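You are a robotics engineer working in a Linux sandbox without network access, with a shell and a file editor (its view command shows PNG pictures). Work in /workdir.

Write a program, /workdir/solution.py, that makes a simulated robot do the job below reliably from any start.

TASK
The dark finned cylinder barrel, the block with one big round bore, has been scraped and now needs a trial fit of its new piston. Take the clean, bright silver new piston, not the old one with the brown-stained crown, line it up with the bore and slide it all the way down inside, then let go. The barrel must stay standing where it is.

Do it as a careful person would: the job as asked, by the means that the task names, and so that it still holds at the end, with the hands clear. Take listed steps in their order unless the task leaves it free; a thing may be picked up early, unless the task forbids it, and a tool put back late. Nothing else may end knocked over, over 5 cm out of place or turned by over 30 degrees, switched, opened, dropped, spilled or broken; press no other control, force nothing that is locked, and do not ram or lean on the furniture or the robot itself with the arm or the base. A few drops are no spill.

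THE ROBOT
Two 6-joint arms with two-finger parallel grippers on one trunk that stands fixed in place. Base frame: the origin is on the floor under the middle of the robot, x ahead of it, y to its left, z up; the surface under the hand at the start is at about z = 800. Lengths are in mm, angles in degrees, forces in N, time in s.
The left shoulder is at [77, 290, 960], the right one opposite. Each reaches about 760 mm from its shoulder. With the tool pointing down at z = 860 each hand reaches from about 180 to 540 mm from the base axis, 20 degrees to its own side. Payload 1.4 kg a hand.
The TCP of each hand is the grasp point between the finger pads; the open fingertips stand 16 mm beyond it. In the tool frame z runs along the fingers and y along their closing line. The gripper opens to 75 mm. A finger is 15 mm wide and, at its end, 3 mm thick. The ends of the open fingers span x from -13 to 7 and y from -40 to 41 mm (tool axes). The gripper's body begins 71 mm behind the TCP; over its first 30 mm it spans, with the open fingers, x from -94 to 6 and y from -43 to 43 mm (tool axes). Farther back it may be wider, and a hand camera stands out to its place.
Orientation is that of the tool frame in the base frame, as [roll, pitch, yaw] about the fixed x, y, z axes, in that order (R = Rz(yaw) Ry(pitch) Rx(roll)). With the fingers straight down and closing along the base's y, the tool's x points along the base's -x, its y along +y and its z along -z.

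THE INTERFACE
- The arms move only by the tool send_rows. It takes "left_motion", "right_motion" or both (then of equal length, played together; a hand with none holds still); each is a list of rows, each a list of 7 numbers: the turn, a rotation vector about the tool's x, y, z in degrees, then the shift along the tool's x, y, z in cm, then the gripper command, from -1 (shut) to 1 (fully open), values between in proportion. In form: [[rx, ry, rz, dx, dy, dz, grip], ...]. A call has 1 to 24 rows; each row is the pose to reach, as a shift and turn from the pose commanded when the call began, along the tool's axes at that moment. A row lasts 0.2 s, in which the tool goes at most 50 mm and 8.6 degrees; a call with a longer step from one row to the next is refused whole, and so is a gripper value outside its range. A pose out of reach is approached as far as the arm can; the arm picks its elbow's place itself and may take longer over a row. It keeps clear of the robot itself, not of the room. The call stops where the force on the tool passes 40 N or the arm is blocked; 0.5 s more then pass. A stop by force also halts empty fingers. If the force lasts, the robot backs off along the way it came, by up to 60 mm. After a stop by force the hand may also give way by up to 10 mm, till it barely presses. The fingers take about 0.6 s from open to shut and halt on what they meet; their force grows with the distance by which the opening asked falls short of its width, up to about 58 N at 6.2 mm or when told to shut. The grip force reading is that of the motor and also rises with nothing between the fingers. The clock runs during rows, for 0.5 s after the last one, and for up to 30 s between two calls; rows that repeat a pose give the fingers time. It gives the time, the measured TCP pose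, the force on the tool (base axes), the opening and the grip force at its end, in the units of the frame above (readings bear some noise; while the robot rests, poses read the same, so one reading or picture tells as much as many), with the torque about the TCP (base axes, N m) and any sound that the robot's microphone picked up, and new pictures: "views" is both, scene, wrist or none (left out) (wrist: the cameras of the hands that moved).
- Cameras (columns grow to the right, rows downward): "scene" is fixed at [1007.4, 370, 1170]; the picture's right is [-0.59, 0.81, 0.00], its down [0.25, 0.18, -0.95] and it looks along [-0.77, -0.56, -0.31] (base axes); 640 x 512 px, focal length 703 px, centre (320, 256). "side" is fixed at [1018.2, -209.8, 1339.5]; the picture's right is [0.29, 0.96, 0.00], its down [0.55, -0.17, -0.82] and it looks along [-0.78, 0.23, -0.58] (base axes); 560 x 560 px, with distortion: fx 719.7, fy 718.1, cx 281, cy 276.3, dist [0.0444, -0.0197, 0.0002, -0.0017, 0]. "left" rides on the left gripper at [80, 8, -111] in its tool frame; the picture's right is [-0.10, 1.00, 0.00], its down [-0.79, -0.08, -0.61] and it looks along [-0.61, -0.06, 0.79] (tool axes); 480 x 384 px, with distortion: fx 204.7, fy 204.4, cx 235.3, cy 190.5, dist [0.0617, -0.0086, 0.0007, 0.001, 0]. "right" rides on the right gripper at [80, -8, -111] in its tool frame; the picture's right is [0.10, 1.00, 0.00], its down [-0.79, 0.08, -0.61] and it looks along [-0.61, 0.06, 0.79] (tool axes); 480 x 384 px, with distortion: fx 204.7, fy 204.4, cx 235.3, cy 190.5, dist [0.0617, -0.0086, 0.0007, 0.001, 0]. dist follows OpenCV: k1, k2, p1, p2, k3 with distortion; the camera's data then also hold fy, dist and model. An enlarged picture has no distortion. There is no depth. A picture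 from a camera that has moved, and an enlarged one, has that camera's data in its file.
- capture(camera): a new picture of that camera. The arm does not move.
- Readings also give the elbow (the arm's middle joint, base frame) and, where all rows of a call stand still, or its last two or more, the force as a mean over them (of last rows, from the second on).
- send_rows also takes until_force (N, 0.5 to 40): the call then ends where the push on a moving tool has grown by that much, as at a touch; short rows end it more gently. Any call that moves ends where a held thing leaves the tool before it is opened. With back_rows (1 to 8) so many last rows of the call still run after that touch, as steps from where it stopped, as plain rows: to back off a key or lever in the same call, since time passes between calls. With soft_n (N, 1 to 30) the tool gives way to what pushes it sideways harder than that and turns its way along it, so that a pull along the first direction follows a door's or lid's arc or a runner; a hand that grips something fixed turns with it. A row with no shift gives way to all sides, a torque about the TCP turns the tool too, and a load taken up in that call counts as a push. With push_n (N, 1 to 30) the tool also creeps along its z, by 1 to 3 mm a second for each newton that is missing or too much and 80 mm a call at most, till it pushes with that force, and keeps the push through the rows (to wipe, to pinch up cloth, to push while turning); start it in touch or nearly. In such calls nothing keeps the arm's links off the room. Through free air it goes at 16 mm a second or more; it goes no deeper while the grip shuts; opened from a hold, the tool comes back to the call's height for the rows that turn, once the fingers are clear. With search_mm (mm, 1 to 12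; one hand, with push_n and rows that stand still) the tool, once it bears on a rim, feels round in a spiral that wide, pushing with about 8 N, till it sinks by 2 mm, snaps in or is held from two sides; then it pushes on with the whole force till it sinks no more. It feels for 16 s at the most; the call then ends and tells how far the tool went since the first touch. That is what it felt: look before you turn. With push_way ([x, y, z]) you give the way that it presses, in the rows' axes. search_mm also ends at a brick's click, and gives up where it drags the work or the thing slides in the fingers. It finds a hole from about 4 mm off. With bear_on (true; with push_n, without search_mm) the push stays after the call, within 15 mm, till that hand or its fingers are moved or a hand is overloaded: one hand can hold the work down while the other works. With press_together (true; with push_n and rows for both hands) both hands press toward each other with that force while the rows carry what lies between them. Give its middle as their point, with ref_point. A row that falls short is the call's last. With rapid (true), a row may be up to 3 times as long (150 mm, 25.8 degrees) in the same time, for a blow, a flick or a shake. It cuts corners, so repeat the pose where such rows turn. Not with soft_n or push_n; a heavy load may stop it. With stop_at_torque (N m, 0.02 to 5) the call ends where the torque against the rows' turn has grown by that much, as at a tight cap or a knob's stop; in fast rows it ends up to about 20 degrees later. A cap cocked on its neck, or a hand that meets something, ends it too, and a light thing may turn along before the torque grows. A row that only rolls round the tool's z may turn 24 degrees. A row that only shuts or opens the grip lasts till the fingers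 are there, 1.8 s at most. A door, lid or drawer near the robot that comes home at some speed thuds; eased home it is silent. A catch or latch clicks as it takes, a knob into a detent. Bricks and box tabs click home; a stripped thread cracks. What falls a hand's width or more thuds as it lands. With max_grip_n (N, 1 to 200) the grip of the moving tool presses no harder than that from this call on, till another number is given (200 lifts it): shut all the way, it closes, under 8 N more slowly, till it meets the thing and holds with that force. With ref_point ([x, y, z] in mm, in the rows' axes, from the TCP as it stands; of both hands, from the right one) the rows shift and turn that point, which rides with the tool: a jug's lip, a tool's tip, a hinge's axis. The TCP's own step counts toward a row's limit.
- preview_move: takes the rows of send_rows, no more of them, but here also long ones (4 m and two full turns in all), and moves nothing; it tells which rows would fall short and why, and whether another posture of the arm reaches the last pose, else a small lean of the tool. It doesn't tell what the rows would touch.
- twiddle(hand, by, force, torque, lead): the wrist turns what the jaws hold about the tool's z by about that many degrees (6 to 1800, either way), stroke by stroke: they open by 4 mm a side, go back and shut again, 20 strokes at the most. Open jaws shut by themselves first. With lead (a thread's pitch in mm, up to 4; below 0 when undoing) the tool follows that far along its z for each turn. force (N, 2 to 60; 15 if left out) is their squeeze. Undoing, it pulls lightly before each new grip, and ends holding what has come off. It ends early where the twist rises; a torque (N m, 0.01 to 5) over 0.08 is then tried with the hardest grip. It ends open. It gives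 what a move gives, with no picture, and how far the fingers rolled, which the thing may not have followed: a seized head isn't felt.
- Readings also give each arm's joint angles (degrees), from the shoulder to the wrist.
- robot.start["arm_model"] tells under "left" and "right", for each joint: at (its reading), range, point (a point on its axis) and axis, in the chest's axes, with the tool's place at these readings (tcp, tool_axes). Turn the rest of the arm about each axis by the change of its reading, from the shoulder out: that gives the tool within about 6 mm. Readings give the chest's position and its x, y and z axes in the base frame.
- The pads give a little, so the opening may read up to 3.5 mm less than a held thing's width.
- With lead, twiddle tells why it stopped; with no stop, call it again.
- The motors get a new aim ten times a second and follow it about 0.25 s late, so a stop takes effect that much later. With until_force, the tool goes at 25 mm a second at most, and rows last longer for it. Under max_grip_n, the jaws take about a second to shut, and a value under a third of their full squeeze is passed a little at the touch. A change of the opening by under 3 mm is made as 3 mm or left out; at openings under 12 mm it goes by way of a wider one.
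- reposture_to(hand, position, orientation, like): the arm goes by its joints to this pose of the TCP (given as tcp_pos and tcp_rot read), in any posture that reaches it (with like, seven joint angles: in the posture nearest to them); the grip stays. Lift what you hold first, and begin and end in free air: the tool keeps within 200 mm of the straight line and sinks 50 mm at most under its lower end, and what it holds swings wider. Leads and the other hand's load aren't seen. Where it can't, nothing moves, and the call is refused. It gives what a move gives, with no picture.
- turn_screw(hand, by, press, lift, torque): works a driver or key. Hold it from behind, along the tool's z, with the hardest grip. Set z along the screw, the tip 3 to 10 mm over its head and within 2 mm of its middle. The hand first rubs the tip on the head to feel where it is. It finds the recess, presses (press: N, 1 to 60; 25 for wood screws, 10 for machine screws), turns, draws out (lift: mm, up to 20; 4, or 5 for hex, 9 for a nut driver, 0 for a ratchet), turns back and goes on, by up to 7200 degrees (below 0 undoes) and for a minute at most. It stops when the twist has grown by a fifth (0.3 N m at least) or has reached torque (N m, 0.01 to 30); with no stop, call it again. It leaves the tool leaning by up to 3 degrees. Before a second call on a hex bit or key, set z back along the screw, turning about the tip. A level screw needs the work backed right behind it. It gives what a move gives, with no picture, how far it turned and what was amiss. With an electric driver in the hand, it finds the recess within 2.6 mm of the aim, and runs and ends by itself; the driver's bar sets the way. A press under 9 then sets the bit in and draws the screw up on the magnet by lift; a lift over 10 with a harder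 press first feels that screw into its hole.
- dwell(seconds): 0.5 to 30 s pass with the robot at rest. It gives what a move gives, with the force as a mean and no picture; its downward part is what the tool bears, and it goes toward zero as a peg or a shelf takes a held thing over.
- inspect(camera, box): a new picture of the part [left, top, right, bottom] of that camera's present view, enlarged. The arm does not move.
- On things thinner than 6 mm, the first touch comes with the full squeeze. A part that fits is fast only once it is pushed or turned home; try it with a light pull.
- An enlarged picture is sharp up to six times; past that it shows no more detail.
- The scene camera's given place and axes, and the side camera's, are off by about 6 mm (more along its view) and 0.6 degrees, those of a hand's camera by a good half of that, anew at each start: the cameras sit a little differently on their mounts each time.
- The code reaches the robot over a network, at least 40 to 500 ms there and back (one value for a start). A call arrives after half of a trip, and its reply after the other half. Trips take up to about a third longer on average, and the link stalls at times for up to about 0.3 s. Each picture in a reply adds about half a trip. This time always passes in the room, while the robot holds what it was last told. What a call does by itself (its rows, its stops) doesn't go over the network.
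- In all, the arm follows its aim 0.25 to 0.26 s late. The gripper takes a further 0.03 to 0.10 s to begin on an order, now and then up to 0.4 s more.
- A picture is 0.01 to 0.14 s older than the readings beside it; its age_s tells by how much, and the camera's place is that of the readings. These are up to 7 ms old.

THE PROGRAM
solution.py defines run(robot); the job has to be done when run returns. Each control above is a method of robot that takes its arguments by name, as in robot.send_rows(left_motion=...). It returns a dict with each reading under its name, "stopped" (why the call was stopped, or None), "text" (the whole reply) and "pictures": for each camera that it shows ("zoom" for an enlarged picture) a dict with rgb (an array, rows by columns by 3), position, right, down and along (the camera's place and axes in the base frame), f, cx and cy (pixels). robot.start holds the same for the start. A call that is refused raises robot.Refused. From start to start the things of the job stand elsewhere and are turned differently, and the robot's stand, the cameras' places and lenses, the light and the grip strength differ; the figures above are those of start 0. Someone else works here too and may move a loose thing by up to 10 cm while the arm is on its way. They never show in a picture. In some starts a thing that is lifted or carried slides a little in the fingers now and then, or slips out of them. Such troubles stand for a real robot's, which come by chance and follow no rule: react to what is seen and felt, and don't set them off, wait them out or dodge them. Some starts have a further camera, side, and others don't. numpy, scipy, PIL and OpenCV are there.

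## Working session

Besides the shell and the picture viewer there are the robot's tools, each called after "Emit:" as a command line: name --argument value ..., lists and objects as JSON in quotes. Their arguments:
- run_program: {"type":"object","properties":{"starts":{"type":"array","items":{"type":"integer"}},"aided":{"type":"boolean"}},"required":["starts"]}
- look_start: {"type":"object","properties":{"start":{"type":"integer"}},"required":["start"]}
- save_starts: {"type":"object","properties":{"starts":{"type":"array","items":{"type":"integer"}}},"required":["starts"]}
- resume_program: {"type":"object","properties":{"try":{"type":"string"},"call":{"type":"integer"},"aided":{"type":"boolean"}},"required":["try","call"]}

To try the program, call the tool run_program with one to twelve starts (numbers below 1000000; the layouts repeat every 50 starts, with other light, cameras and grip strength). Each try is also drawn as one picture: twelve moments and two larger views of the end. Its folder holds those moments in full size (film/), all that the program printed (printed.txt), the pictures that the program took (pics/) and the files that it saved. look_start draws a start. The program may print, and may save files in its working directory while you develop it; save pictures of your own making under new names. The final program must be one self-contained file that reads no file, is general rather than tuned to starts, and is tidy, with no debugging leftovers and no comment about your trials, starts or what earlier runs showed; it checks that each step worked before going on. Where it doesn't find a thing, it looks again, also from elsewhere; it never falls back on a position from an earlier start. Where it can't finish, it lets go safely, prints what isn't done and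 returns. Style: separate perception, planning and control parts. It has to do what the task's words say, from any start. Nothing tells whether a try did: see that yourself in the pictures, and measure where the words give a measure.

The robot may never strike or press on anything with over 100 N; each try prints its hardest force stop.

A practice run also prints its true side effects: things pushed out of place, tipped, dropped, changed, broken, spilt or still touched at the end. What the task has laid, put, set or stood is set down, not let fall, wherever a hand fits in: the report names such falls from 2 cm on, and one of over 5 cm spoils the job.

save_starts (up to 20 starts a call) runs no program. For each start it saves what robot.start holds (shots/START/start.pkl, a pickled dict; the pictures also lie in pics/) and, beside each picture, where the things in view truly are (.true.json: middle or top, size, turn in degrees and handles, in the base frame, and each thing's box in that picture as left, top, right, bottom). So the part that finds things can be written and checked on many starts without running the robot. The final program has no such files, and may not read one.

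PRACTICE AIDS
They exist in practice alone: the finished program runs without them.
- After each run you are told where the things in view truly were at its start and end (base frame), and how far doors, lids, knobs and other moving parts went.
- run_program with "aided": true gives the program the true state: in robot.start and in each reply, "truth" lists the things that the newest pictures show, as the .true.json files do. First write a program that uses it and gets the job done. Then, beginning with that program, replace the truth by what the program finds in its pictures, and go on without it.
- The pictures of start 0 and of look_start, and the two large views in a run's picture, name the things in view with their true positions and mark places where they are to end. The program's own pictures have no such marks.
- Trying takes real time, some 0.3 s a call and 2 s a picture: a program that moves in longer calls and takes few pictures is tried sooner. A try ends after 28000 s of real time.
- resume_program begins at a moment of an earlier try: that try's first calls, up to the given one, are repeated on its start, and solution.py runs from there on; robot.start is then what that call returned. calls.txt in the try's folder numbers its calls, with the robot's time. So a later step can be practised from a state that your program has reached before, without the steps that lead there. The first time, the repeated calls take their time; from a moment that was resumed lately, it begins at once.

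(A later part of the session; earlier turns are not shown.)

```bash
cd /workdir && ls && ls dev src && cat src/00_head.py src/10_perception.py
```

```text
dev
pics
runs
shots
solution.py
src
start0
dev:
a.txt
b.txt
base.py
e1.py
e2.py
e3.py
e4.py
e5.py
e6.py
e7.py
jt.py
kin.py
lib.py
m1.py
m10.py
m11.py
m12.py
m13.py
m14.py
m15.py
m16.py
m17.py
m4.py
m5.py
m6.py
m7.py
m8.py
m9.py
ms.py
pio.py
s.png
s1.png
sheet.py
t1.py
t10.py
t11.py
t12.py
t13.py
t2.py
t3.py
t4.py
t5.py
t6.py
t7.py
t8.py
t9.py
truth.py
vv.py

src:
00_head.py
10_perception.py
20_planning.py
30_hand.py
"""Trial fit of the new piston in the cylinder barrel.

Lengths are in mm, angles in degrees, forces in N; places are in the base frame.
"""
import copy
from dataclasses import dataclass

import cv2
import numpy as np
from scipy.ndimage import uniform_filter1d
from scipy.spatial.transform import Rotation

UP = np.array([0.0, 0.0, 1.0])

BENCH_Z = 800.0
PISTON_RADIUS = 25.15
CROWN_RADIUS = 24.75
PISTON_HEIGHT = 38.0            # crown's edge to skirt's end
NOTCH_DEPTH = 32.05             # crown's edge to the notches in the skirt
RING_DEPTHS = (4.0, 7.45, 11.45)
BORE_RADIUS = 25.0
BARREL_HEIGHT = 88.0
CROWN_Z = BENCH_Z + PISTON_HEIGHT
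DECK_Z = BENCH_Z + BARREL_HEIGHT
WORK_X, WORK_Y = (330.0, 820.0), (-380.0, 380.0)    # the part of the bench that is searched

# A fingertip's outline in tool axes, y counted from the pad's face.
FINGER_EDGES = (((5.3, 6.5, -4.0), (5.3, 3.3, 15.0)),
                ((5.3, 2.8, 16.0), (5.3, 0.8, 16.0)),
                ((3.0, 0.0, 15.8), (-3.8, 0.0, 14.4)),
                ((-4.5, 0.0, 14.0), (-14.0, 0.0, 5.0)))

GOOD_FIT = 0.58
FAIR_FIT = 0.42


def unit(v):
    return v / np.linalg.norm(v, axis=-1, keepdims=True)


def flat(v):
    return v * [1.0, 1.0, 0.0]


def turn_matrix(rotation_vector):
    return Rotation.from_rotvec(rotation_vector, degrees=True).as_matrix()


def turn_vector(matrix):
    return Rotation.from_matrix(matrix).as_rotvec(degrees=True)


def turn_between(a, b):
    """The shortest rotation vector that takes the unit vector a to b."""
    normal = np.cross(a, b)
    sine = np.linalg.norm(normal)
    return normal / max(sine, 1e-9) * np.degrees(np.arctan2(sine, a @ b))


def angle_between(a, b):
    return np.linalg.norm(turn_between(a, b))


# ---------------------------------------------------------------- perception

class View:
    """A picture together with its camera."""

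    def __init__(self, picture):
        self.rgb = np.asarray(picture["rgb"], np.float32)
        self.eye = np.array(picture["position"], float)
        self.axes = np.array([picture[k] for k in ("right", "down", "along")], float)
        self.focal = np.array([picture["f"], picture.get("fy", picture["f"])], float)
        self.middle = np.array([picture["cx"], picture["cy"]], float)
        self.lens = np.array(picture.get("dist", np.zeros(5)), float)
        self.size = np.array(self.rgb.shape[1::-1])

    def project(self, points):
        """Pixels of points; those behind or far beside the camera land outside the picture."""
        local = (points - self.eye) @ self.axes.T
        depth = np.maximum(local[..., 2], 1e-3)
        x, y = np.clip(local[..., 0] / depth, -2, 2), np.clip(local[..., 1] / depth, -2, 2)
        if self.lens.any():
            k1, k2, p1, p2, k3 = self.lens
            r2 = x * x + y * y
            gain = 1 + r2 * (k1 + r2 * (k2 + r2 * k3))
            x, y = (x * gain + 2 * p1 * x * y + p2 * (r2 + 2 * x * x),
                    y * gain + 2 * p2 * x * y + p1 * (r2 + 2 * y * y))
        return np.stack([x, y], -1) * self.focal + self.middle

    def shows(self, pixels):
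        return np.all((pixels >= 1) & (pixels <= self.size - 2), axis=-1)

    def scale_at(self, point):
        """Pixels to a mm."""
        return self.focal[0] / np.maximum((point - self.eye) @ self.axes[2], 1.0)

    def placed(self, eye, axes):
        """The same picture and lens with the camera at another place."""
        view = copy.copy(self)
        view.eye, view.axes = eye, axes
        return view

    def box_round(self, point, span):
        """The part of the picture that shows `span` mm round a point, or None."""
        middle = self.project(point)
        if not self.shows(middle):
            return None
        half = np.minimum(self.size / 2, self.size / self.size[1] * span / 2 * self.scale_at(point))
        middle = np.clip(middle, half, self.size - half)
        return [int(round(v)) for v in (*(middle - half), *(middle + half))]


def sample(image, pixels):
    pixels = pixels.astype(np.float32)
    return cv2.remap(image, pixels, None, cv2.INTER_LINEAR, borderMode=cv2.BORDER_REPLICATE)


def lookup(image, pixels, *layer):
    columns = np.clip(np.rint(pixels[..., 0]), 0, image.shape[1] - 1).astype(int)
    rows = np.clip(np.rint(pixels[..., 1]), 0, image.shape[0] - 1).astype(int)
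    return image[(rows, columns, *layer)]


def curve_normals(pixels):
    tangent = np.gradient(pixels, axis=-2) + 1e-9
    return unit(tangent[..., ::-1] * [-1, 1])


@dataclass
class Round:
    """The piston (by the middle of its crown) or the bore (by the middle of its mouth)."""
    centre: np.ndarray
    axis: np.ndarray
    quality: float = 0.0

    def facing(self, eye):
        """Two directions across the axis, the first toward the eye, and the eye's distance."""
        toward = eye - self.centre
        toward = toward - (toward @ self.axis)[..., None] * self.axis
        return unit(toward), np.cross(self.axis, unit(toward)), np.linalg.norm(toward, axis=-1)

    def points(self, eye, angles, depths, radius):
        """Points on a cylinder round the axis; angle 0 (radians) faces the eye."""
        front, side, _ = self.facing(eye)
        angles, depths = np.broadcast_arrays(angles, depths)
        ring = (np.cos(angles)[..., None] * front[..., None, :]
                + np.sin(angles)[..., None] * side[..., None, :])
        return self.centre[..., None, :] + radius * ring - depths[..., None] * self.axis

    def nudged(self, step, eye):
        front, side, _ = self.facing(eye)
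        axis = unit(self.axis + np.radians(step[3]) * front + np.radians(step[4]) * side)
        return Round(self.centre + step[:3], axis)


def piston_outline(piston, eye, density, rings=RING_DEPTHS):
    """The piston's visible curves, as (kind, weight in the quality, points)."""
    def arc(start, end, depth, radius=PISTON_RADIUS):
        count = max(3, int(abs(end - start) * radius * density))
        return piston.points(eye, np.linspace(start, end, count), depth, radius)

    limb = np.arccos(PISTON_RADIUS / np.maximum(piston.facing(eye)[2], 26.0))[..., None]
    height = unit(eye - np.mean(np.atleast_2d(piston.centre), axis=0)) @ piston.axis
    flank = np.linspace(5.0, NOTCH_DEPTH - 1, max(3, int(36 * density)))
    curves = [("edge", 1.0, piston.points(eye, side * limb, flank, PISTON_RADIUS))
              for side in (-1, 1)]
    curves.append(("edge", 1.0, arc(-1.3, 1.3, 0.0, CROWN_RADIUS)))
    if height > 0.2:
        curves.append(("edge", 1.0, arc(1.5, 2 * np.pi - 1.5, 0.0, CROWN_RADIUS)))
    curves += [("edge", 0.5, arc(-1.25, 1.25, depth)) for depth in (NOTCH_DEPTH, PISTON_HEIGHT)]
    curves += [("line", 1.0, arc(-1.25, 1.25, depth)) for depth in rings]
    return curves


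def plain_piston_outline(piston, eye, density):
    """The rings help to know the piston, but their glints would skew a fine fit."""
    return piston_outline(piston, eye, density, rings=())


def bore_outline(bore, eye, density):
    angles = np.linspace(-np.pi, np.pi, int(240 * density), endpoint=False)
    return [("rim", 1.0, bore.points(eye, angles, 0.0, BORE_RADIUS))]


def finger_outline(rot, opening):
    """The outline of the fingertips as their own camera sees it, for a TCP given as a Round."""
    def outline(tcp, eye, density):
        curves = []
        for side in (-1, 1):
            for start, end in FINGER_EDGES:
                count = max(3, int(1.5 * density * np.linalg.norm(np.subtract(end, start))))
                edge = (np.linspace(start, end, count) + [0, opening / 2, 0]) * [1, side, 1]
                curves.append(("rim", 1.0, tcp.centre[..., None, :] + edge[::side] @ rot.T))
        return curves
    return outline


def piston_mask(view, piston, margin=1.0):
    """Nonzero where the piston hides what lies behind it."""
    angles = np.linspace(-np.pi, np.pi, 60)
    ends = [piston.points(view.eye, angles, depth, PISTON_RADIUS + margin)
            for depth in (-margin, PISTON_HEIGHT + margin)]
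    hull = cv2.convexHull(np.rint(view.project(np.vstack(ends))).astype(np.int32))
    return cv2.fillConvexPoly(np.zeros(view.rgb.shape[:2], np.uint8), hull, 1)


def match_curve(view, image, kind, points, reach, hidden):
    """Seeks a curve in the picture, within `reach` mm to either side of where it is expected.

    Gives its pixels, normals, the offsets found (px) and how clear each is (0 to 1).
    """
    pixels = view.project(points)
    normals = curve_normals(pixels)
    scale = float(np.mean(view.scale_at(points)))
    step = max(0.5, reach * scale / 12)
    half = max(1, round((1.1 * scale if kind == "line" else max(1.0, 0.3 * scale)) / step))
    count = int(np.ceil(reach * scale / step)) + 1
    offsets = np.arange(-count - half, count + half + 1) * step
    profile = sample(image, pixels[:, None] + offsets[:, None] * normals[:, None])
    profile = uniform_filter1d(profile, 3 if kind == "rim" else 5, axis=0, mode="nearest")
    inner, between, outer = profile[:, :-2 * half], profile[:, half:-half], profile[:, 2 * half:]
    level = (inner + outer).mean(-1) / 2
    if kind == "line":
        response = (np.minimum(inner, outer) + (inner + outer) / 2 - 2 * between).mean(-1) / 2
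        clarity = response / (0.06 * level + 2)
    elif kind == "rim":
        response = (outer - inner).mean(-1)
        clarity = response / (0.5 * level + 4)
    else:
        response = np.sqrt(((outer - inner) ** 2).mean(-1))
        clarity = response / (0.06 * level + 2)
    offsets = offsets[half:-half]
    peak = (response[:, 1:-1] >= response[:, :-2]) & (response[:, 1:-1] > response[:, 2:])
    clarity = np.where(peak, np.maximum(clarity[:, 1:-1], 0), 0)
    nearness = np.exp(-0.5 * (offsets[1:-1] / (0.7 * reach * scale)) ** 2)
    best = np.argmax(np.sqrt(clarity) * nearness, axis=1)
    rows = np.arange(len(best))
    before, at, after = (response[rows, best + k] for k in range(3))
    shift = 0.5 * (before - after) / np.minimum(before - 2 * at + after, -1e-6)
    clarity = clarity[rows, best] ** 2
    seen = view.shows(pixels)
    if hidden is not None:
        seen &= lookup(hidden, pixels) == 0
    return (pixels, normals, offsets[best + 1] + step * np.clip(shift, -1, 1),
            clarity / (1 + clarity), seen)


def fit(view, outline, guess, hidden=None, sway=6.0, slack=100.0,
        reaches=(3, 3, 2, 2, 1.4, 1.0, 0.7, 0.7)):
    """Draws a guess onto the edges in the picture.

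    `sway` is how far the guess's axis may be off, `slack` how far its centre.
    """
    scale = view.scale_at(guess.centre)
    image = cv2.GaussianBlur(view.rgb, (0, 0), max(0.6, 0.18 * scale))
    pose = guess
    for reach in reaches:
        curves = outline(pose, view.eye, 0.8)
        matches = [match_curve(view, image, kind, points, max(reach, 1.5 / scale), hidden)
                   for kind, _, points in curves]
        pixels, normals, offsets, clarity, seen = map(np.concatenate, zip(*matches))
        slopes = []
        for step in np.eye(5) * 0.01:
            moved = outline(pose.nudged(step, view.eye), view.eye, 0.8)
            moved = np.concatenate([points for _, _, points in moved])
            if len(moved) != len(pixels):
                return Round(pose.centre, pose.axis)
            slopes.append(((view.project(moved) - pixels) * normals).sum(1) / 0.01)
        slopes, misses = np.array(slopes).T / scale, offsets / scale
        front, side, _ = pose.facing(view.eye)
        lean = np.degrees([(guess.axis - pose.axis) @ front, (guess.axis - pose.axis) @ side])
        spread = max(0.3 * reach, 0.5 / scale)
        damping = np.diag((3 * spread / np.array([slack] * 3 + [sway] * 2)) ** 2)
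        pull = damping @ np.r_[guess.centre - pose.centre, lean]
        step = np.zeros(5)
        for width in (3, 2, 1, 1, 1):
            weights = seen * clarity / (1 + ((misses - slopes @ step) / (width * spread)) ** 2) ** 2
            step = np.linalg.solve(slopes.T * weights @ slopes + damping,
                                   slopes.T * weights @ misses + pull)
        pose = pose.nudged(step, view.eye)
        if not 0.6 < view.scale_at(pose.centre) / scale < 1.6:
            return Round(guess.centre, guess.axis)
    share = seen * np.concatenate([np.full(len(points), weight) for _, weight, points in curves])
    agreement = clarity * np.exp(-0.5 * ((misses - slopes @ step) / spread) ** 2)
    pose.quality = float(agreement @ (share > 0) / max(share.sum(), 0.3 * len(share)))
    return pose


def edge_maps(view, scale, tolerance):
    """How clear an edge runs near each pixel, for 16 directions of rising brightness."""
    grey = cv2.GaussianBlur(view.rgb.mean(2), (0, 0), max(0.6, 0.35 * scale))
    gy, gx = np.gradient(grey * max(1.0, 0.6 * scale))
    contrast = np.hypot(gx, gy) / (0.03 * grey + 1.5)
    strength = contrast ** 2 / (1 + contrast ** 2)
    direction = np.arctan2(gy, gx)
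    width = 2 * max(1, round(tolerance * scale)) + 1
    disc = cv2.getStructuringElement(cv2.MORPH_ELLIPSE, (width, width))
    layers = [strength * np.maximum(np.cos(direction - k * np.pi / 8), 0) ** 8 for k in range(16)]
    layers = [cv2.blur(cv2.dilate(layer.astype(np.float32), disc), (3, 3)) for layer in layers]
    return grey, np.stack(layers, -1)


def edge_support(view, maps, kind, points):
    """For each of many placings of a curve, how well the edges run along it."""
    pixels = view.project(points)
    normals = curve_normals(pixels)
    way = np.rint(np.arctan2(normals[..., 1], normals[..., 0]) * 8 / np.pi).astype(int)
    along, against, left, right = (lookup(maps, pixels, (way + k) % 16) for k in (0, 8, 4, 12))
    if kind == "edge":
        along = np.maximum(along, against)
    elif kind == "line":
        along = (along + against) / 2
    elif kind == "rim":
        along = along - 0.3 * against
    return (along - 0.5 * np.maximum(left, right)) * view.shows(pixels), pixels


def piston_scores(view, grey, maps, placings):
    curves = piston_outline(placings, view.eye, 0.16)
    weights = (1.5, 1.5) + tuple(weight for _, weight, _ in curves[2:])
    support = sum(weight * edge_support(view, maps, kind, points)[0].mean(1)
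                  for weight, (kind, _, points) in zip(weights, curves)) / sum(weights)
    skirt = placings.points(view.eye, np.tile(np.linspace(-1.1, 1.1, 6), 2),
                            np.repeat([16.0, 28.0], 6), PISTON_RADIUS)
    crown = placings.points(view.eye, np.linspace(-1.5, 1.5, 8), 0.0, 12.0)
    for points in (skirt, crown):
        colour = np.median(lookup(view.rgb, view.project(points)), axis=1)
        brightness = colour.mean(1) / np.percentile(grey, 70)
        tint = np.ptp(colour, axis=1) / (colour.max(1) + 1)
        support -= np.maximum(0.5 - brightness, 0) + np.maximum(tint - 0.25, 0)
    return support


def bore_scores(view, grey, maps, placings, hidden=None):
    (kind, _, points), = bore_outline(placings, view.eye, 0.15)
    support, pixels = edge_support(view, maps, kind, points)
    angles = np.linspace(-np.pi, np.pi, 16, endpoint=False)
    inside = view.project(placings.points(view.eye, angles, 0.0, np.tile([[19.0], [9.0]], (8, 1))))
    dark = np.clip(1.5 - 4 * lookup(grey, inside) / np.percentile(grey, 70), 0, 1)
    open_rim = 1.0 if hidden is None else lookup(hidden, pixels) == 0
    open_inside = 1.0 if hidden is None else lookup(hidden, inside) == 0
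    return (support * open_rim).mean(1) - ((1 - dark) * open_inside).mean(1)


class Placer:
    """Ranks many possible places of a thing by the edges in one picture."""

    def __init__(self, view, scores, near, tolerance):
        self.view, self.scores, self.tolerance = view, scores, tolerance
        self.grey, self.maps = edge_maps(view, float(view.scale_at(near)), tolerance)

    def best(self, centres, axis, count):
        """The best few centres, no two of them alike in the picture."""
        view = self.view
        centres = centres[view.shows(view.project(centres))]
        if not len(centres):
            return []
        values = np.concatenate([self.scores(view, self.grey, self.maps, Round(part, axis))
                                 for part in np.array_split(centres, len(centres) // 4000 + 1)])
        pixels, scales = view.project(centres), view.scale_at(centres)
        found = []
        while len(found) < count and np.isfinite(values.max()):
            k = np.argmax(values)
            found.append(Round(centres[k], axis, float(values[k])))
            alike = np.linalg.norm(pixels - pixels[k], axis=1) < 8 * self.tolerance * scales[k]
            values[alike] = -np.inf
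        return found


def bench_grid(height, step=2.5):
    x, y = np.meshgrid(np.arange(*WORK_X, step), np.arange(*WORK_Y, step))
    return np.column_stack([x.ravel(), y.ravel(), np.full(x.size, height)])


def sight_grid(view, centre, across, along, step=2.0, ratio=1.045):
    """Centres round a guess: `across` mm beside the line of sight, `along` mm on it."""
    distance = np.linalg.norm(centre - view.eye)
    sight = (centre - view.eye) / distance
    side = unit(np.cross(sight, view.axes[1]))
    offsets = np.arange(-across, across + step / 2, step)
    a, b = (v.reshape(-1, 1) for v in np.meshgrid(offsets, offsets))
    rays = unit(distance * sight + a * side + b * np.cross(sight, side))
    count = int(round(along / distance / (ratio - 1)))
    return np.concatenate([view.eye + rays * distance * ratio ** k
                           for k in range(-count, count + 1)])


def best_of(fits):
    return max(fits, key=lambda found: found.quality)


def find(view, outline, scores, guess, spread, sway, hidden=None):
    """The best fit near a guess, sought ever more widely till one is good."""
    best = fit(view, outline, guess, hidden, sway)
    if best.quality > GOOD_FIT:
        return best
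    placer = Placer(view, scores, guess.centre, 1.2)
    placings = placer.best(sight_grid(view, guess.centre, spread, spread), guess.axis, 3)
    best = best_of([best] + [fit(view, outline, placing, hidden, sway) for placing in placings])
    for placing in placings[:2]:
        if best.quality > GOOD_FIT:
            break
        nearby = sight_grid(view, placing.centre, 6, 0.06 * np.linalg.norm(guess.centre - view.eye))
        leans = [guess.nudged([0, 0, 0, a * sway, b * sway], view.eye).axis
                 for a in (-0.7, 0, 0.7) for b in (-0.7, 0, 0.7)]
        leaning = [found for axis in leans for found in placer.best(nearby, axis, 1)]
        leaning.sort(key=lambda found: -found.quality)
        best = best_of([best] + [fit(view, outline, found, hidden, sway) for found in leaning[:3]])
    return best


def find_piston(view, guess, spread, sway):
    best = find(view, piston_outline, piston_scores, guess, spread, sway)
    ring_pitch = np.mean(np.diff(RING_DEPTHS)) * best.axis
    if best.quality < GOOD_FIT:
        shifted = [Round(best.centre + k * ring_pitch, best.axis) for k in (-1, 1)]
        best = best_of([best] + [fit(view, piston_outline, each, sway=sway) for each in shifted])
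    fine = fit(view, plain_piston_outline, best, sway=sway, reaches=(1.4, 1.0, 0.7, 0.7, 0.5))
    return Round(fine.centre, fine.axis, best.quality)


def find_bore(view, guess, spread, sway, piston=None):
    """A piston may hide a part of the bore."""
    hidden = None if piston is None else piston_mask(view, piston)
    return find(view, bore_outline, lambda *args: bore_scores(*args, hidden), guess, spread, sway,
                hidden)


def find_fingers(view, pos, rot, opening):
    """Where the TCP lies by the fingertips in the hand's own picture."""
    outline = finger_outline(rot, opening)

    def scores(view, grey, maps, placings):
        return np.mean([edge_support(view, maps, kind, points)[0].mean(1)
                        for kind, _, points in outline(placings, view.eye, 0.3)], axis=0)

    centres = sight_grid(view, pos, 14, 18, step=1.0, ratio=1.015)
    placings = Placer(view, scores, pos, 0.5).best(centres, rot[:, 2], 2)
    return best_of([fit(view, outline, placing, reaches=(2, 1.4, 1.0, 0.7, 0.7))
                    for placing in placings])
```

```bash
cd /workdir && cat src/20_planning.py src/30_hand.py
```

```text
# ------------------------------------------------------------------ planning

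TIP_CORNER = np.array([5.3, 0.0, 16.0])     # the fingertips' lowest corner, in tool axes
GRIP_DEPTH = 16.0                           # how far that corner lies under the crown
GRIP_BEYOND = 2.5                           # and how far past the piston's axis
HOVER_GAP = 22.0                            # between the skirt and the deck on arrival
ENTRY_TILT = 7.0
TRAVEL_Z = 965.0
BARREL_REACH = 72.0                         # the fins' farthest corner from the bore's axis
HAND_HULL = np.array([[x, side * y, z] for side in (-1, 1) for x, y, z in
                      ((5, 42, 16), (5, 50, -20), (5, 68, -55), (-40, 68, -60), (95, 25, -115))])


def tool_rot(azimuth, tilt):
    """Fingers leaning `tilt` from straight down toward `azimuth`, closing level."""
    return Rotation.from_euler("xyz", [180.0, tilt, azimuth + 180.0], degrees=True).as_matrix()


def grip_pos(crown, rot):
    """Where the TCP is while the fingers hold an upright piston with its crown at that place."""
    return crown + GRIP_BEYOND * unit(flat(rot[:, 2])) - GRIP_DEPTH * UP - rot @ TIP_CORNER


def standoff(rot):
    """From the grip back to the place from which the hand looks at the piston."""
    return 55.0 * UP - 45.0 * unit(flat(rot[:, 2]))


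def hover_crown(bore):
    return bore + (PISTON_HEIGHT + HOVER_GAP) * UP


class ArmModel:
    """An arm's kinematics."""

    def __init__(self, start, name):
        model = start["arm_model"][name]
        chest, axes = np.array(start["chest position"]), np.array(start["chest axes"])
        joints = [k for k, axis in enumerate(model["axis"]) if any(axis)]
        self.zero = np.array(model["at"])[joints]
        self.limits = np.array(model["range"])[joints].T
        self.points = chest + np.array(model["point"])[joints] @ axes
        self.axes = unit(np.array(model["axis"])[joints] @ axes)
        self.pos = chest + np.array(model["tcp"]) @ axes
        self.rot = (np.array(model["tool_axes"]) @ axes).T

    def azimuth(self, point):
        away = point - self.points[0]
        return np.degrees(np.arctan2(away[1], away[0]))

    def forward(self, angles):
        """The tool's place and axes, and their change per degree of each joint."""
        rot, shift, points, axes = np.eye(3), np.zeros(3), [], []
        for point, axis, turn in zip(self.points, self.axes,
                                     turn_matrix(self.axes * (angles - self.zero)[:, None])):
            points.append(rot @ point + shift)
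            axes.append(rot @ axis)
            shift, rot = shift + rot @ (point - turn @ point), rot @ turn
        pos = rot @ self.pos + shift
        return pos, rot @ self.rot, np.hstack([np.radians(np.cross(axes, pos - points)), axes]).T

    def elbow_bend(self, pos, rot):
        """How far the elbow is bent at that pose; None if the pose is out of reach."""
        angles = self.zero
        for _ in range(40):
            at_pos, at_rot, slopes = self.forward(angles)
            miss = np.r_[pos - at_pos, turn_vector(rot @ at_rot.T)]
            if np.abs(miss).max() < 0.3:
                return angles[2]
            step = np.linalg.solve(slopes.T @ slopes + 1e-3 * np.eye(6), slopes.T @ miss)
            angles = np.clip(angles + step / max(1.0, np.abs(step).max() / 20), *self.limits)
        return None


@dataclass
class Plan:
    hand: str
    tilt: float
    azimuth: float
    cost: float

    @property
    def rot(self):
        return tool_rot(self.azimuth, self.tilt)


def barrel_clearance(crown, rot, bore):
    """The least room between the barrel and the hand as it comes in to grip."""
    hull = grip_pos(crown, rot) + HAND_HULL @ rot.T
    hull = np.vstack([hull + share * standoff(rot) for share in (0.0, 0.5, 1.0)])
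    beside = np.linalg.norm(flat(hull - bore), axis=1) - BARREL_REACH
    return np.maximum(beside, hull[:, 2] - DECK_Z - 10).min()


def reach_cost(model, crown, rot):
    """A nearly straight arm makes fine moves badly."""
    bend = model.elbow_bend(grip_pos(crown, rot), rot)
    return np.inf if bend is None else max(0.0, 75.0 - bend) ** 2 / 40


def plan_grip(models, crown, bore):
    """The hand and the lean of its fingers that best serve both the grip and the fitting."""
    plans = []
    for name, model in models.items():
        for tilt in np.arange(46.0, 63.0, 2.0):
            cost = (tilt - 46) + reach_cost(model, hover_crown(bore),
                                            tool_rot(model.azimuth(bore), tilt - ENTRY_TILT))
            for swing in (0, -12, 12, -24, 24, -36, 36):
                if cost + abs(swing) / 3 >= min([plan.cost for plan in plans], default=np.inf):
                    break
                azimuth = model.azimuth(crown) + swing
                rot = tool_rot(azimuth, tilt)
                crowding = max(0.0, 20.0 - barrel_clearance(crown, rot, bore)) ** 2 / 15
                plans.append(Plan(name, tilt, azimuth,
                                  cost + abs(swing) / 3 + crowding + reach_cost(model, crown, rot)))
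    return min((plan for plan in plans if np.isfinite(plan.cost)), key=lambda plan: plan.cost,
               default=None)


# ------------------------------------------------------------------- control

OPENING = 75.0
GRIP_FORCE = 35.0


class Hand:
    """One arm with its gripper and camera.

    The tool truly leans some degrees from where it is read. `lean` holds what the camera has
    shown of that, and `rot` is the tool's orientation corrected by it.
    """

    def __init__(self, robot, name):
        self.robot, self.name = robot, name
        self.model = ArmModel(robot.start, name)
        self.lean = np.eye(3)
        self.grip = 1.0
        self.read(robot.start)
        self.aim_pos, self.aim_rot = self.pos, self.read_rot
        camera = View(robot.start["pictures"][name])
        self.given_eye = (camera.eye - self.pos) @ self.rot
        self.camera = camera.placed(self.given_eye, camera.axes @ self.rot)
        self.camera_quality = 0.0

    @property
    def rot(self):
        return self.read_rot @ self.lean

    def read(self, reply):
        self.pos = np.array(reply[self.name + "_tcp_pos"], float)
        self.read_rot = Rotation.from_euler("xyz", reply[self.name + "_tcp_rot"],
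                                            degrees=True).as_matrix()
        self.opening = reply[self.name + "_opening"]
        self.force = np.array(reply[self.name + "_contact_force"], float)

    def send(self, steps, **options):
        """Plays (shift, turn) steps, given in base axes from the present aim."""
        rows = [[*(turn @ self.aim_rot), *(shift @ self.aim_rot / 10), self.grip]
                for shift, turn in steps]
        reply = self.robot.send_rows(**{self.name + "_motion": np.array(rows).tolist()}, **options)
        self.read(reply)
        logreply(self, reply)
        shift, turn = steps[-1]
        if reply["stopped"] or "push_n" in options:
            self.aim_pos, self.aim_rot = self.pos, self.read_rot
        else:
            self.aim_pos, self.aim_rot = self.aim_pos + shift, turn_matrix(turn) @ self.aim_rot
        return reply

    def move_by(self, shift, turn=np.zeros(3), stride=12.0, **options):
        """A move that eases in and out and ends at rest; `stride` is its mean mm to a row."""
        count = int(np.ceil(max(np.linalg.norm(shift), 6 * np.linalg.norm(turn)) / stride)) + 1
        shares = np.linspace(0, 1, min(count, 22) + 1)[1:]
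        shares = np.r_[shares ** 2 * (3 - 2 * shares), 1, 1]
        return self.send([(shift * share, turn * share) for share in shares], **options)

    def travel(self, pos, rot, stride=25.0):
        """A long move; says whether it ran through."""
        turn = turn_vector(rot @ self.lean.T @ self.aim_rot.T)
        return not self.move_by(pos - self.aim_pos, turn, stride)["stopped"]

    def settle(self, pos, rot, tolerance=2.0, tries=3):
        """Corrects by the readings till the tool is there."""
        for _ in range(tries):
            shift, turn = pos - self.pos, turn_vector(rot @ self.rot.T)
            if np.linalg.norm(shift) < tolerance and np.linalg.norm(turn) < 1.0:
                break
            self.move_by(shift, turn)

    def set_opening(self, opening):
        self.grip = 2 * opening / OPENING - 1
        return self.send([(np.zeros(3), np.zeros(3))] * 2, max_grip_n=GRIP_FORCE)

    def mounted(self, view):
        return view.placed(self.pos + self.rot @ self.camera.eye, self.camera.axes @ self.rot.T)

    def steady_view(self, take):
        """Takes a picture, anew if the arm was still moving, and updates the readings by it."""
        for _ in range(3):
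            view, before = View(take()), self.pos
            self.read_rot = Rotation.from_matrix(view.axes.T @ self.camera.axes).as_matrix()
            self.pos = view.eye - self.read_rot @ self.given_eye
            if np.linalg.norm(self.pos - before) < 1.6:
                break
            log('   unsteady', (self.pos - before).round(1))
            self.read(self.robot.dwell(seconds=0.5))
        return self.mounted(view)

    def picture(self):
        return self.steady_view(lambda: self.robot.capture(camera=self.name)["pictures"][self.name])

    def close_up(self, point, span):
        box = self.mounted(self.camera).box_round(point, span)
        if box is None:
            return None
        return self.steady_view(
            lambda: self.robot.inspect(camera=self.name, box=box)["pictures"]["zoom"])

    def calibrate_camera(self):
        """Corrects the camera's place on the hand by where it sees the open fingertips."""
        if self.camera_quality < FAIR_FIT:
            view = self.close_up(self.pos + self.rot @ TIP_CORNER, 95)
            tcp = find_fingers(view, self.pos, self.rot, self.opening)
            log('fingers', ((tcp.centre - self.pos) @ self.rot).round(1), round(tcp.quality, 2))
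            if tcp.quality > max(self.camera_quality, 0.25):
                self.camera.eye = self.camera.eye - (tcp.centre - self.pos) @ self.rot
                self.camera_quality = tcp.quality

    def level_by(self, upright, *others):
        """Corrects the lean by a thing known to be upright; gives the things corrected too."""
        turn = turn_matrix(turn_between(upright.axis, UP))
        self.lean = self.read_rot.T @ turn @ self.rot
        return [Round(self.pos + turn @ (thing.centre - self.pos), turn @ thing.axis, thing.quality)
                for thing in (upright, *others)]

    def to_tool(self, thing):
        return Round((thing.centre - self.pos) @ self.rot, thing.axis @ self.rot, thing.quality)

    def from_tool(self, thing):
        return Round(self.pos + self.rot @ thing.centre, self.rot @ thing.axis, thing.quality)
```

```bash
cd /workdir && cat dev/e4.py dev/e5.py dev/e6.py
```

```text
import time
def log(*a): print(*a)
def logreply(h,r):
    extra=[l for l in r['text'].split('\n') if l and not l.startswith(('left','right','chest','t:'))]
    if extra or r['stopped']: log('   REPLY t',r['t'],r['stopped'],extra,'pos',h.pos.round(1),'open',h.opening,'F',h.force)
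def fmt(t): return f'{t.centre.round(1)} {np.degrees(t.axis[:2]).round(1)} q{t.quality:.2f}'
SAVED=[]
def keep(tag,view,**kw):
    import pickle
    SAVED.append(dict(tag=tag,rgb=view.rgb.astype(np.uint8),eye=view.eye,axes=view.axes,focal=view.focal,middle=view.middle,lens=view.lens,
        **{k:((v.centre,v.axis,v.quality) if isinstance(v,Round) else v) for k,v in kw.items()}))
def dump():
    import pickle; pickle.dump(SAVED,open('views.pkl','wb'))
def tell(robot,cam='scene'):
    r=robot.capture(camera=cam)
    for o in r.get('truth',[]):
        if o['name'] in('new piston','cylinder barrel'): print('   truth',o['name'],o['centre'],'tilt',o['tilt'],'yaw',o['yaw'])
def survey(robot,scores,finder,height,tag):
    out=[]
    for cam in('side','scene'):
        if cam not in robot.start['pictures']: continue
        view=View(robot.start['pictures'][cam])
        for pl in Placer(view,scores,np.array([570,0,height]),1.5).best(bench_grid(height),UP,3):
            z=View(robot.inspect(camera=cam,box=view.box_round(pl.centre-(15*UP if height<850 else 0),100))['pictures']['zoom'])
            f=finder(z,pl,10,2); log(tag,cam,fmt(f)); keep('survey_'+tag+'_'+cam,z,**{tag:f})
            if f.quality>FAIR_FIT:
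                ray=unit(f.centre-z.eye); out.append(f.centre+0.5*ray*(height-f.centre[2])/ray[2]); break
    p=out[0]; p[2]=height; return p
def upto_hover(robot):
    hands={n:Hand(robot,n) for n in('left','right')}
    P=survey(robot,piston_scores,find_piston,CROWN_Z,'piston'); B=survey(robot,bore_scores,find_bore,DECK_Z,'bore')
    plan=plan_grip({n:h.model for n,h in hands.items()},P,B); log(plan)
    h=hands[plan.hand]; o=hands['left' if plan.hand=='right' else 'right']
    h.calibrate_camera()
    o.travel(np.array([250,420 if o.name=='left' else -420,1010.]),tool_rot(0,0))
    R=plan.rot; look=grip_pos(P,R)+standoff(R)
    over=look-60*unit(flat(R[:,2])); over[2]=TRAVEL_Z
    h.travel(over,R); h.travel(look,R,20); h.calibrate_camera()
    pis=Round(P,UP); spread,sway=35,7
    for stage in (1,.35,0,0,0):
        if stage!=1:
            h.settle(grip_pos(pis.centre,R)+stage*standoff(R),R,1.5 if stage==0 else 4)
        v=h.close_up(pis.centre-18*UP,70+2*spread); t=time.time(); pis=find_piston(v,pis,spread,sway); keep('approach',v,piston=pis)
        log('approach',stage,fmt(pis),round(time.time()-t,1)); pis,=h.level_by(pis); spread,sway=8,3
        err=grip_pos(pis.centre,R)-h.pos; log('   err',err.round(1),turn_vector(R@h.rot.T).round(1),'lean',turn_vector(h.lean).round(1))
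        if stage==0 and np.linalg.norm(err)<2.5: break
    held=h.to_tool(pis); r=h.set_opening(0); log('opening',h.opening,r[h.name+'_finger_force'],'held',fmt(held))
    def see_held():
        g=h.from_tool(held); v=h.close_up(g.centre-18*UP,85); f=find_piston(v,g,8,4); keep('held',v,piston=f); return h.to_tool(f)
    held=see_held(); log('held',fmt(held))
    Rb=tool_rot(h.model.azimuth(B),plan.tilt); hov=grip_pos(hover_crown(B),Rb)
    up=h.pos-30*unit(flat(R[:,2])); up[2]=TRAVEL_Z
    h.travel(up,R,20); held=see_held(); log('held',fmt(held)); tell(robot)
    if h.opening<45: raise SystemExit
    hov[2]=TRAVEL_Z; h.travel(hov,tool_rot(h.model.azimuth(B),plan.tilt-ENTRY_TILT),20)
    return h,held,Round(B,UP)
def measure(h,held,bore,spread=6,sway=3,tag='fit'):
    g=h.from_tool(held); v=h.close_up((g.centre+bore.centre)/2-4*UP,np.linalg.norm(g.centre-bore.centre)+45+2*spread); t=time.time()
    pis=find_piston(v,g,6,3); bore=find_bore(v,bore,spread,sway,pis); keep(tag,v,piston=pis,bore=bore)
    held=h.to_tool(pis); bore,pis=h.level_by(bore,pis)
    u=unit(flat(h.rot[:,2])); M=np.array([u,np.cross(UP,u),UP])
    off=pis.centre-PISTON_HEIGHT*pis.axis-bore.centre
    log(tag,'off uvz',(M@off).round(2),'tilt',np.degrees(M@pis.axis)[:2].round(1),f'q {pis.quality:.2f} {bore.quality:.2f} bore',bore.centre.round(1),'held',held.centre.round(1),'F',(M@h.force).round(0),round(time.time()-t,1))
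    return held,bore,pis,off
def fixed_views(robot,bore,tag):
    for cam in('side','scene'):
        if cam not in robot.start['pictures']: continue
        view=View(robot.start['pictures'][cam]); b=[s['bore'] for s in SAVED if s['tag']=='survey_bore_'+cam][-1]
        z=View(robot.inspect(camera=cam,box=view.box_round(b[0]+20*UP,110))['pictures']['zoom']); keep(tag+'_'+cam,z,bore=b)
def align(h,held,bore,gap,tries=5,tol=.6):
    for k in range(tries):
        held,bore,pis,off=measure(h,held,bore)
        turn=turn_between(pis.axis,UP); foot=pis.centre-PISTON_HEIGHT*pis.axis
        if np.linalg.norm(off[:2])<tol and np.linalg.norm(turn)<1 and abs(off[2]-gap)<4: break
        T=turn_matrix(turn); h.settle(bore.centre+gap*UP+T@(h.pos-foot),T@h.rot,tol,2)
    return held,bore,pis,off
import pickle,os
TRACE=[]
_lr=logreply
def logreply(h,r):
    _lr(h,r); TRACE.append(dict(t=r['t'],name=h.name,pos=h.pos,rot=h.read_rot,q=r[h.name+'_joint angles'],F=h.force,T=r[h.name+'_wrist_torque'],prev_aim=(h.aim_pos,h.aim_rot),stopped=r['stopped'])); h.t=r['t']
_dump=dump
def dump():
    _dump(); pickle.dump(TRACE,open('trace.pkl','wb'))
def checkpoint(name,h,held,bore):
    d={k:v for k,v in h.__dict__.items() if k not in('robot','model','camera')}
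    pickle.dump(dict(h=d,model=h.model.__dict__,camera=h.camera.__dict__,held=held.__dict__,bore=bore.__dict__,saved=[s for s in SAVED if s['tag'].startswith('survey')]),open(f'ck_{name}.pkl','wb')); log('checkpoint',name,'t',h.t)
def restore(robot,path):
    d=pickle.load(open('/workdir/runs/'+path,'rb'))
    def mk(c,dd):
        o=c.__new__(c); o.__dict__.update(dd); return o
    h=mk(Hand,d['h']); h.robot=robot; h.model=mk(ArmModel,d['model']); h.camera=mk(View,d['camera']); SAVED.extend(d['saved'])
    p=h.pos; h.read(robot.start); log('restored; differs by',(h.pos-p).round(1))
    return h,mk(Round,d['held']),mk(Round,d['bore'])
np.set_printoptions(linewidth=200,suppress=True,precision=2)
def frame(h):
    u=unit(flat(h.rot[:,2])); return np.array([u,np.cross(UP,u),UP])
def state(h,held,bore,tag):
    p=h.from_tool(held); M=frame(h); off=M@(p.centre-PISTON_HEIGHT*p.axis-bore.centre)
    a=Round(h.aim_pos+h.aim_rot@h.lean@held.centre,h.aim_rot@h.lean@held.axis)
    log(tag,'t',h.t,'off',off.round(1),'tilt',np.degrees(M@p.axis)[:2].round(1),'aim',(M@(a.centre-PISTON_HEIGHT*a.axis-bore.centre)).round(1),np.degrees(M@a.axis)[:2].round(1),'F',(M@h.force).round(0)); return off
def about_foot(h,held,shift,turn):
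    p=h.from_tool(held); foot=p.centre-PISTON_HEIGHT*p.axis
    return shift+(turn_matrix(turn)-np.eye(3))@(h.pos-foot)
def align2(h,held,bore,target,tilt,tries=5,tol=.8):
    for k in range(tries):
        held,bore,pis,off=measure(h,held,bore); M=frame(h)
        axis=unit(UP+np.tan(np.radians(tilt))*M[0]); turn=turn_between(pis.axis,axis); miss=target-M@off
        if np.linalg.norm(miss[:2])<tol and np.linalg.norm(turn)<1.5 and abs(miss[2])<5: break
        if abs(miss[2])<5: miss[2]=0
        h.move_by(about_foot(h,held,miss@M,turn),turn,stride=4)
    return held,bore
def see_held(h,held):
    g=h.from_tool(held); v=h.close_up(g.centre-22*UP,95); f=find_piston(v,g,8,4); keep('held',v,piston=f); f=h.to_tool(f); log('   held',fmt(f)); return f
def insert(robot,h,held,bore,short=3,tilt=7,side=0):
    held,bore=align2(h,held,bore,np.array([-short,side,15.]),tilt); M=frame(h); checkpoint('c',h,held,bore)
    off=state(h,held,bore,'ready'); h.move_by((5-off[2])*UP,stride=3); off=state(h,held,bore,'low'); stalls=0
    for k in range(12):
        z=off[2]; h.move_by(-3*UP,stride=1.5); off=state(h,held,bore,'down')
        stalls=stalls+1 if off[2]<1.5 and z-off[2]<1 else 0
        if stalls>=2 or off[2]<-4: break
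    see_held(h,held); tell(robot)
    p=h.from_tool(held); turn=turn_between(p.axis,UP)/4
    for k in range(4):
        h.move_by(about_foot(h,held,-1*UP,turn),turn,stride=1); off=state(h,held,bore,'turn')
    see_held(h,held); tell(robot)
    for k in range(6):
        if off[2]<-16: break
        h.move_by(-4*UP,stride=2); off=state(h,held,bore,'in')
    see_held(h,held); fixed_views(robot,bore,'down'); tell(robot)
    if off[2]<-5:
        r=h.set_opening(62); tell(robot); robot.dwell(seconds=2); tell(robot)
        h.move_by(60*UP); tell(robot); fixed_views(robot,bore,'end'); keep('end',h.picture())
def watch(h,held,bore,tag):
    g=h.from_tool(held); v=h.close_up((g.centre+bore.centre)/2-4*UP,np.linalg.norm(g.centre-bore.centre)+50)
    pis=find_piston(v,h.from_tool(held),6,3); b=fit(v,bore_outline,Round(bore.centre,UP),piston_mask(v,pis),sway=.2,slack=2); keep(tag,v,piston=pis,bore=b)
    held=h.to_tool(pis); M=frame(h); off=M@(pis.centre-PISTON_HEIGHT*pis.axis-b.centre)
    log(tag,'SEEN off',off.round(1),'tilt',np.degrees(M@pis.axis)[:2].round(1),f'q {pis.quality:.2f} {b.quality:.2f} bore moved',(M@(b.centre-bore.centre)).round(1),'held',held.centre.round(1),np.degrees(held.axis[:2]).round(1))
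    return held,b,pis,off
def insert(robot,h,held,bore,short=4.5,tilt=7,side=0):
    M=frame(h); axis=unit(UP+np.tan(np.radians(tilt))*M[0]); pis=h.from_tool(held); off=state(h,held,bore,'start')
    for gap in(26,19,12,12,12):
        turn=turn_between(pis.axis,axis); miss=np.array([-short,side,gap])-off
        if gap==12 and np.linalg.norm(miss[:2])<1.2 and abs(miss[2])<4: break
        if gap<26: turn*=0; miss[2]=min(miss[2],0) if off[2]>8 else miss[2]
        h.move_by(about_foot(h,held,miss@M,turn),turn,stride=4); held,b,pis,off=watch(h,held,bore,'hover')
        if b.quality>FAIR_FIT: bore=Round(b.centre,UP)
    checkpoint('c',h,held,bore); tell(robot)
    h.move_by((2-off[2])*UP,stride=3); off=state(h,held,bore,'low'); stalls=0
    for k in range(12):
        z=off[2]; h.move_by(-3*UP,stride=1.5); off=state(h,held,bore,'down')
        stalls=stalls+1 if off[2]<3 and z-off[2]<1 else 0
        if stalls>=3 or off[2]<-4: break
    watch(h,held,bore,'down'); tell(robot)
    p=h.from_tool(held); turn=turn_between(p.axis,UP)/4
    for k in range(4):
        h.move_by(about_foot(h,held,-1*UP,turn),turn,stride=2); off=state(h,held,bore,'turn')
    watch(h,held,bore,'turned'); tell(robot)
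    for k in range(6):
        if off[2]<-14: break
        h.move_by(-4*UP,stride=2); off=state(h,held,bore,'in')
    watch(h,held,bore,'in'); fixed_views(robot,bore,'down'); tell(robot)
    if off[2]<-5:
        r=h.set_opening(57); tell(robot); robot.dwell(seconds=2); tell(robot)
        h.move_by(60*UP); tell(robot); fixed_views(robot,bore,'end'); keep('end',h.picture())
def cross_check(robot,h,bore,pis):
    M=frame(h); off=pis.centre-PISTON_HEIGHT*pis.axis-bore.centre
    for cam in('side','scene'):
        if cam not in robot.start['pictures']: continue
        view=View(robot.start['pictures'][cam]); b=Round(*[s['bore'] for s in SAVED if s['tag']=='survey_bore_'+cam][-1])
        z=View(robot.inspect(camera=cam,box=view.box_round(b.centre+18*UP,95))['pictures']['zoom'])
        T=turn_matrix(turn_between(UP,b.axis))
        g=Round(b.centre+T@(pis.centre-bore.centre),T@pis.axis)
        p=fit(z,plain_piston_outline,g,sway=1,slack=2,reaches=(2,2,1.4,1,.7,.7,.5)); bb=fit(z,bore_outline,b,piston_mask(z,p),sway=.2,slack=1.5,reaches=(2,1.4,1,.7,.7))
        keep('cross_'+cam,z,piston=p,bore=bb)
        side=unit(np.cross(bb.centre-z.eye,bb.axis)); foot=p.centre-PISTON_HEIGHT*p.axis; ref=bb.centre+off[2]*bb.axis
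        lat=(unit(foot-z.eye)-unit(ref-z.eye))@side*np.linalg.norm(ref-z.eye)
        log('  cross',cam,'dir uv',(M@side)[:2].round(2),'seen %.2f'%lat,'wrist says %.2f'%(off@side),'tilt %.1f vs %.1f'%(np.degrees((p.axis-bb.axis)@side),np.degrees(pis.axis@side)),f'q {p.quality:.2f} {bb.quality:.2f}')
def goto(h,held,bore,target,tilt=0,tol=.6,tries=6):
    M=frame(h); axis=unit(UP+np.tan(np.radians(tilt))*M[0]); held,b,pis,off=watch(h,held,bore,'hover')
    for k in range(tries):
        if b.quality>FAIR_FIT: bore=Round(b.centre,UP)
        turn=turn_between(pis.axis,axis); miss=np.array(target,float)-off
        if np.linalg.norm(miss[:2])<tol and abs(miss[2])<3 and np.linalg.norm(turn)<1: break
        if np.linalg.norm(turn)<.7: turn*=0
        if abs(miss[2])<2: miss[2]=0
        h.move_by(about_foot(h,held,miss@M,turn),turn,stride=4); held,b,pis,off=watch(h,held,bore,'hover')
    return held,Round(b.centre,UP),pis,off
```

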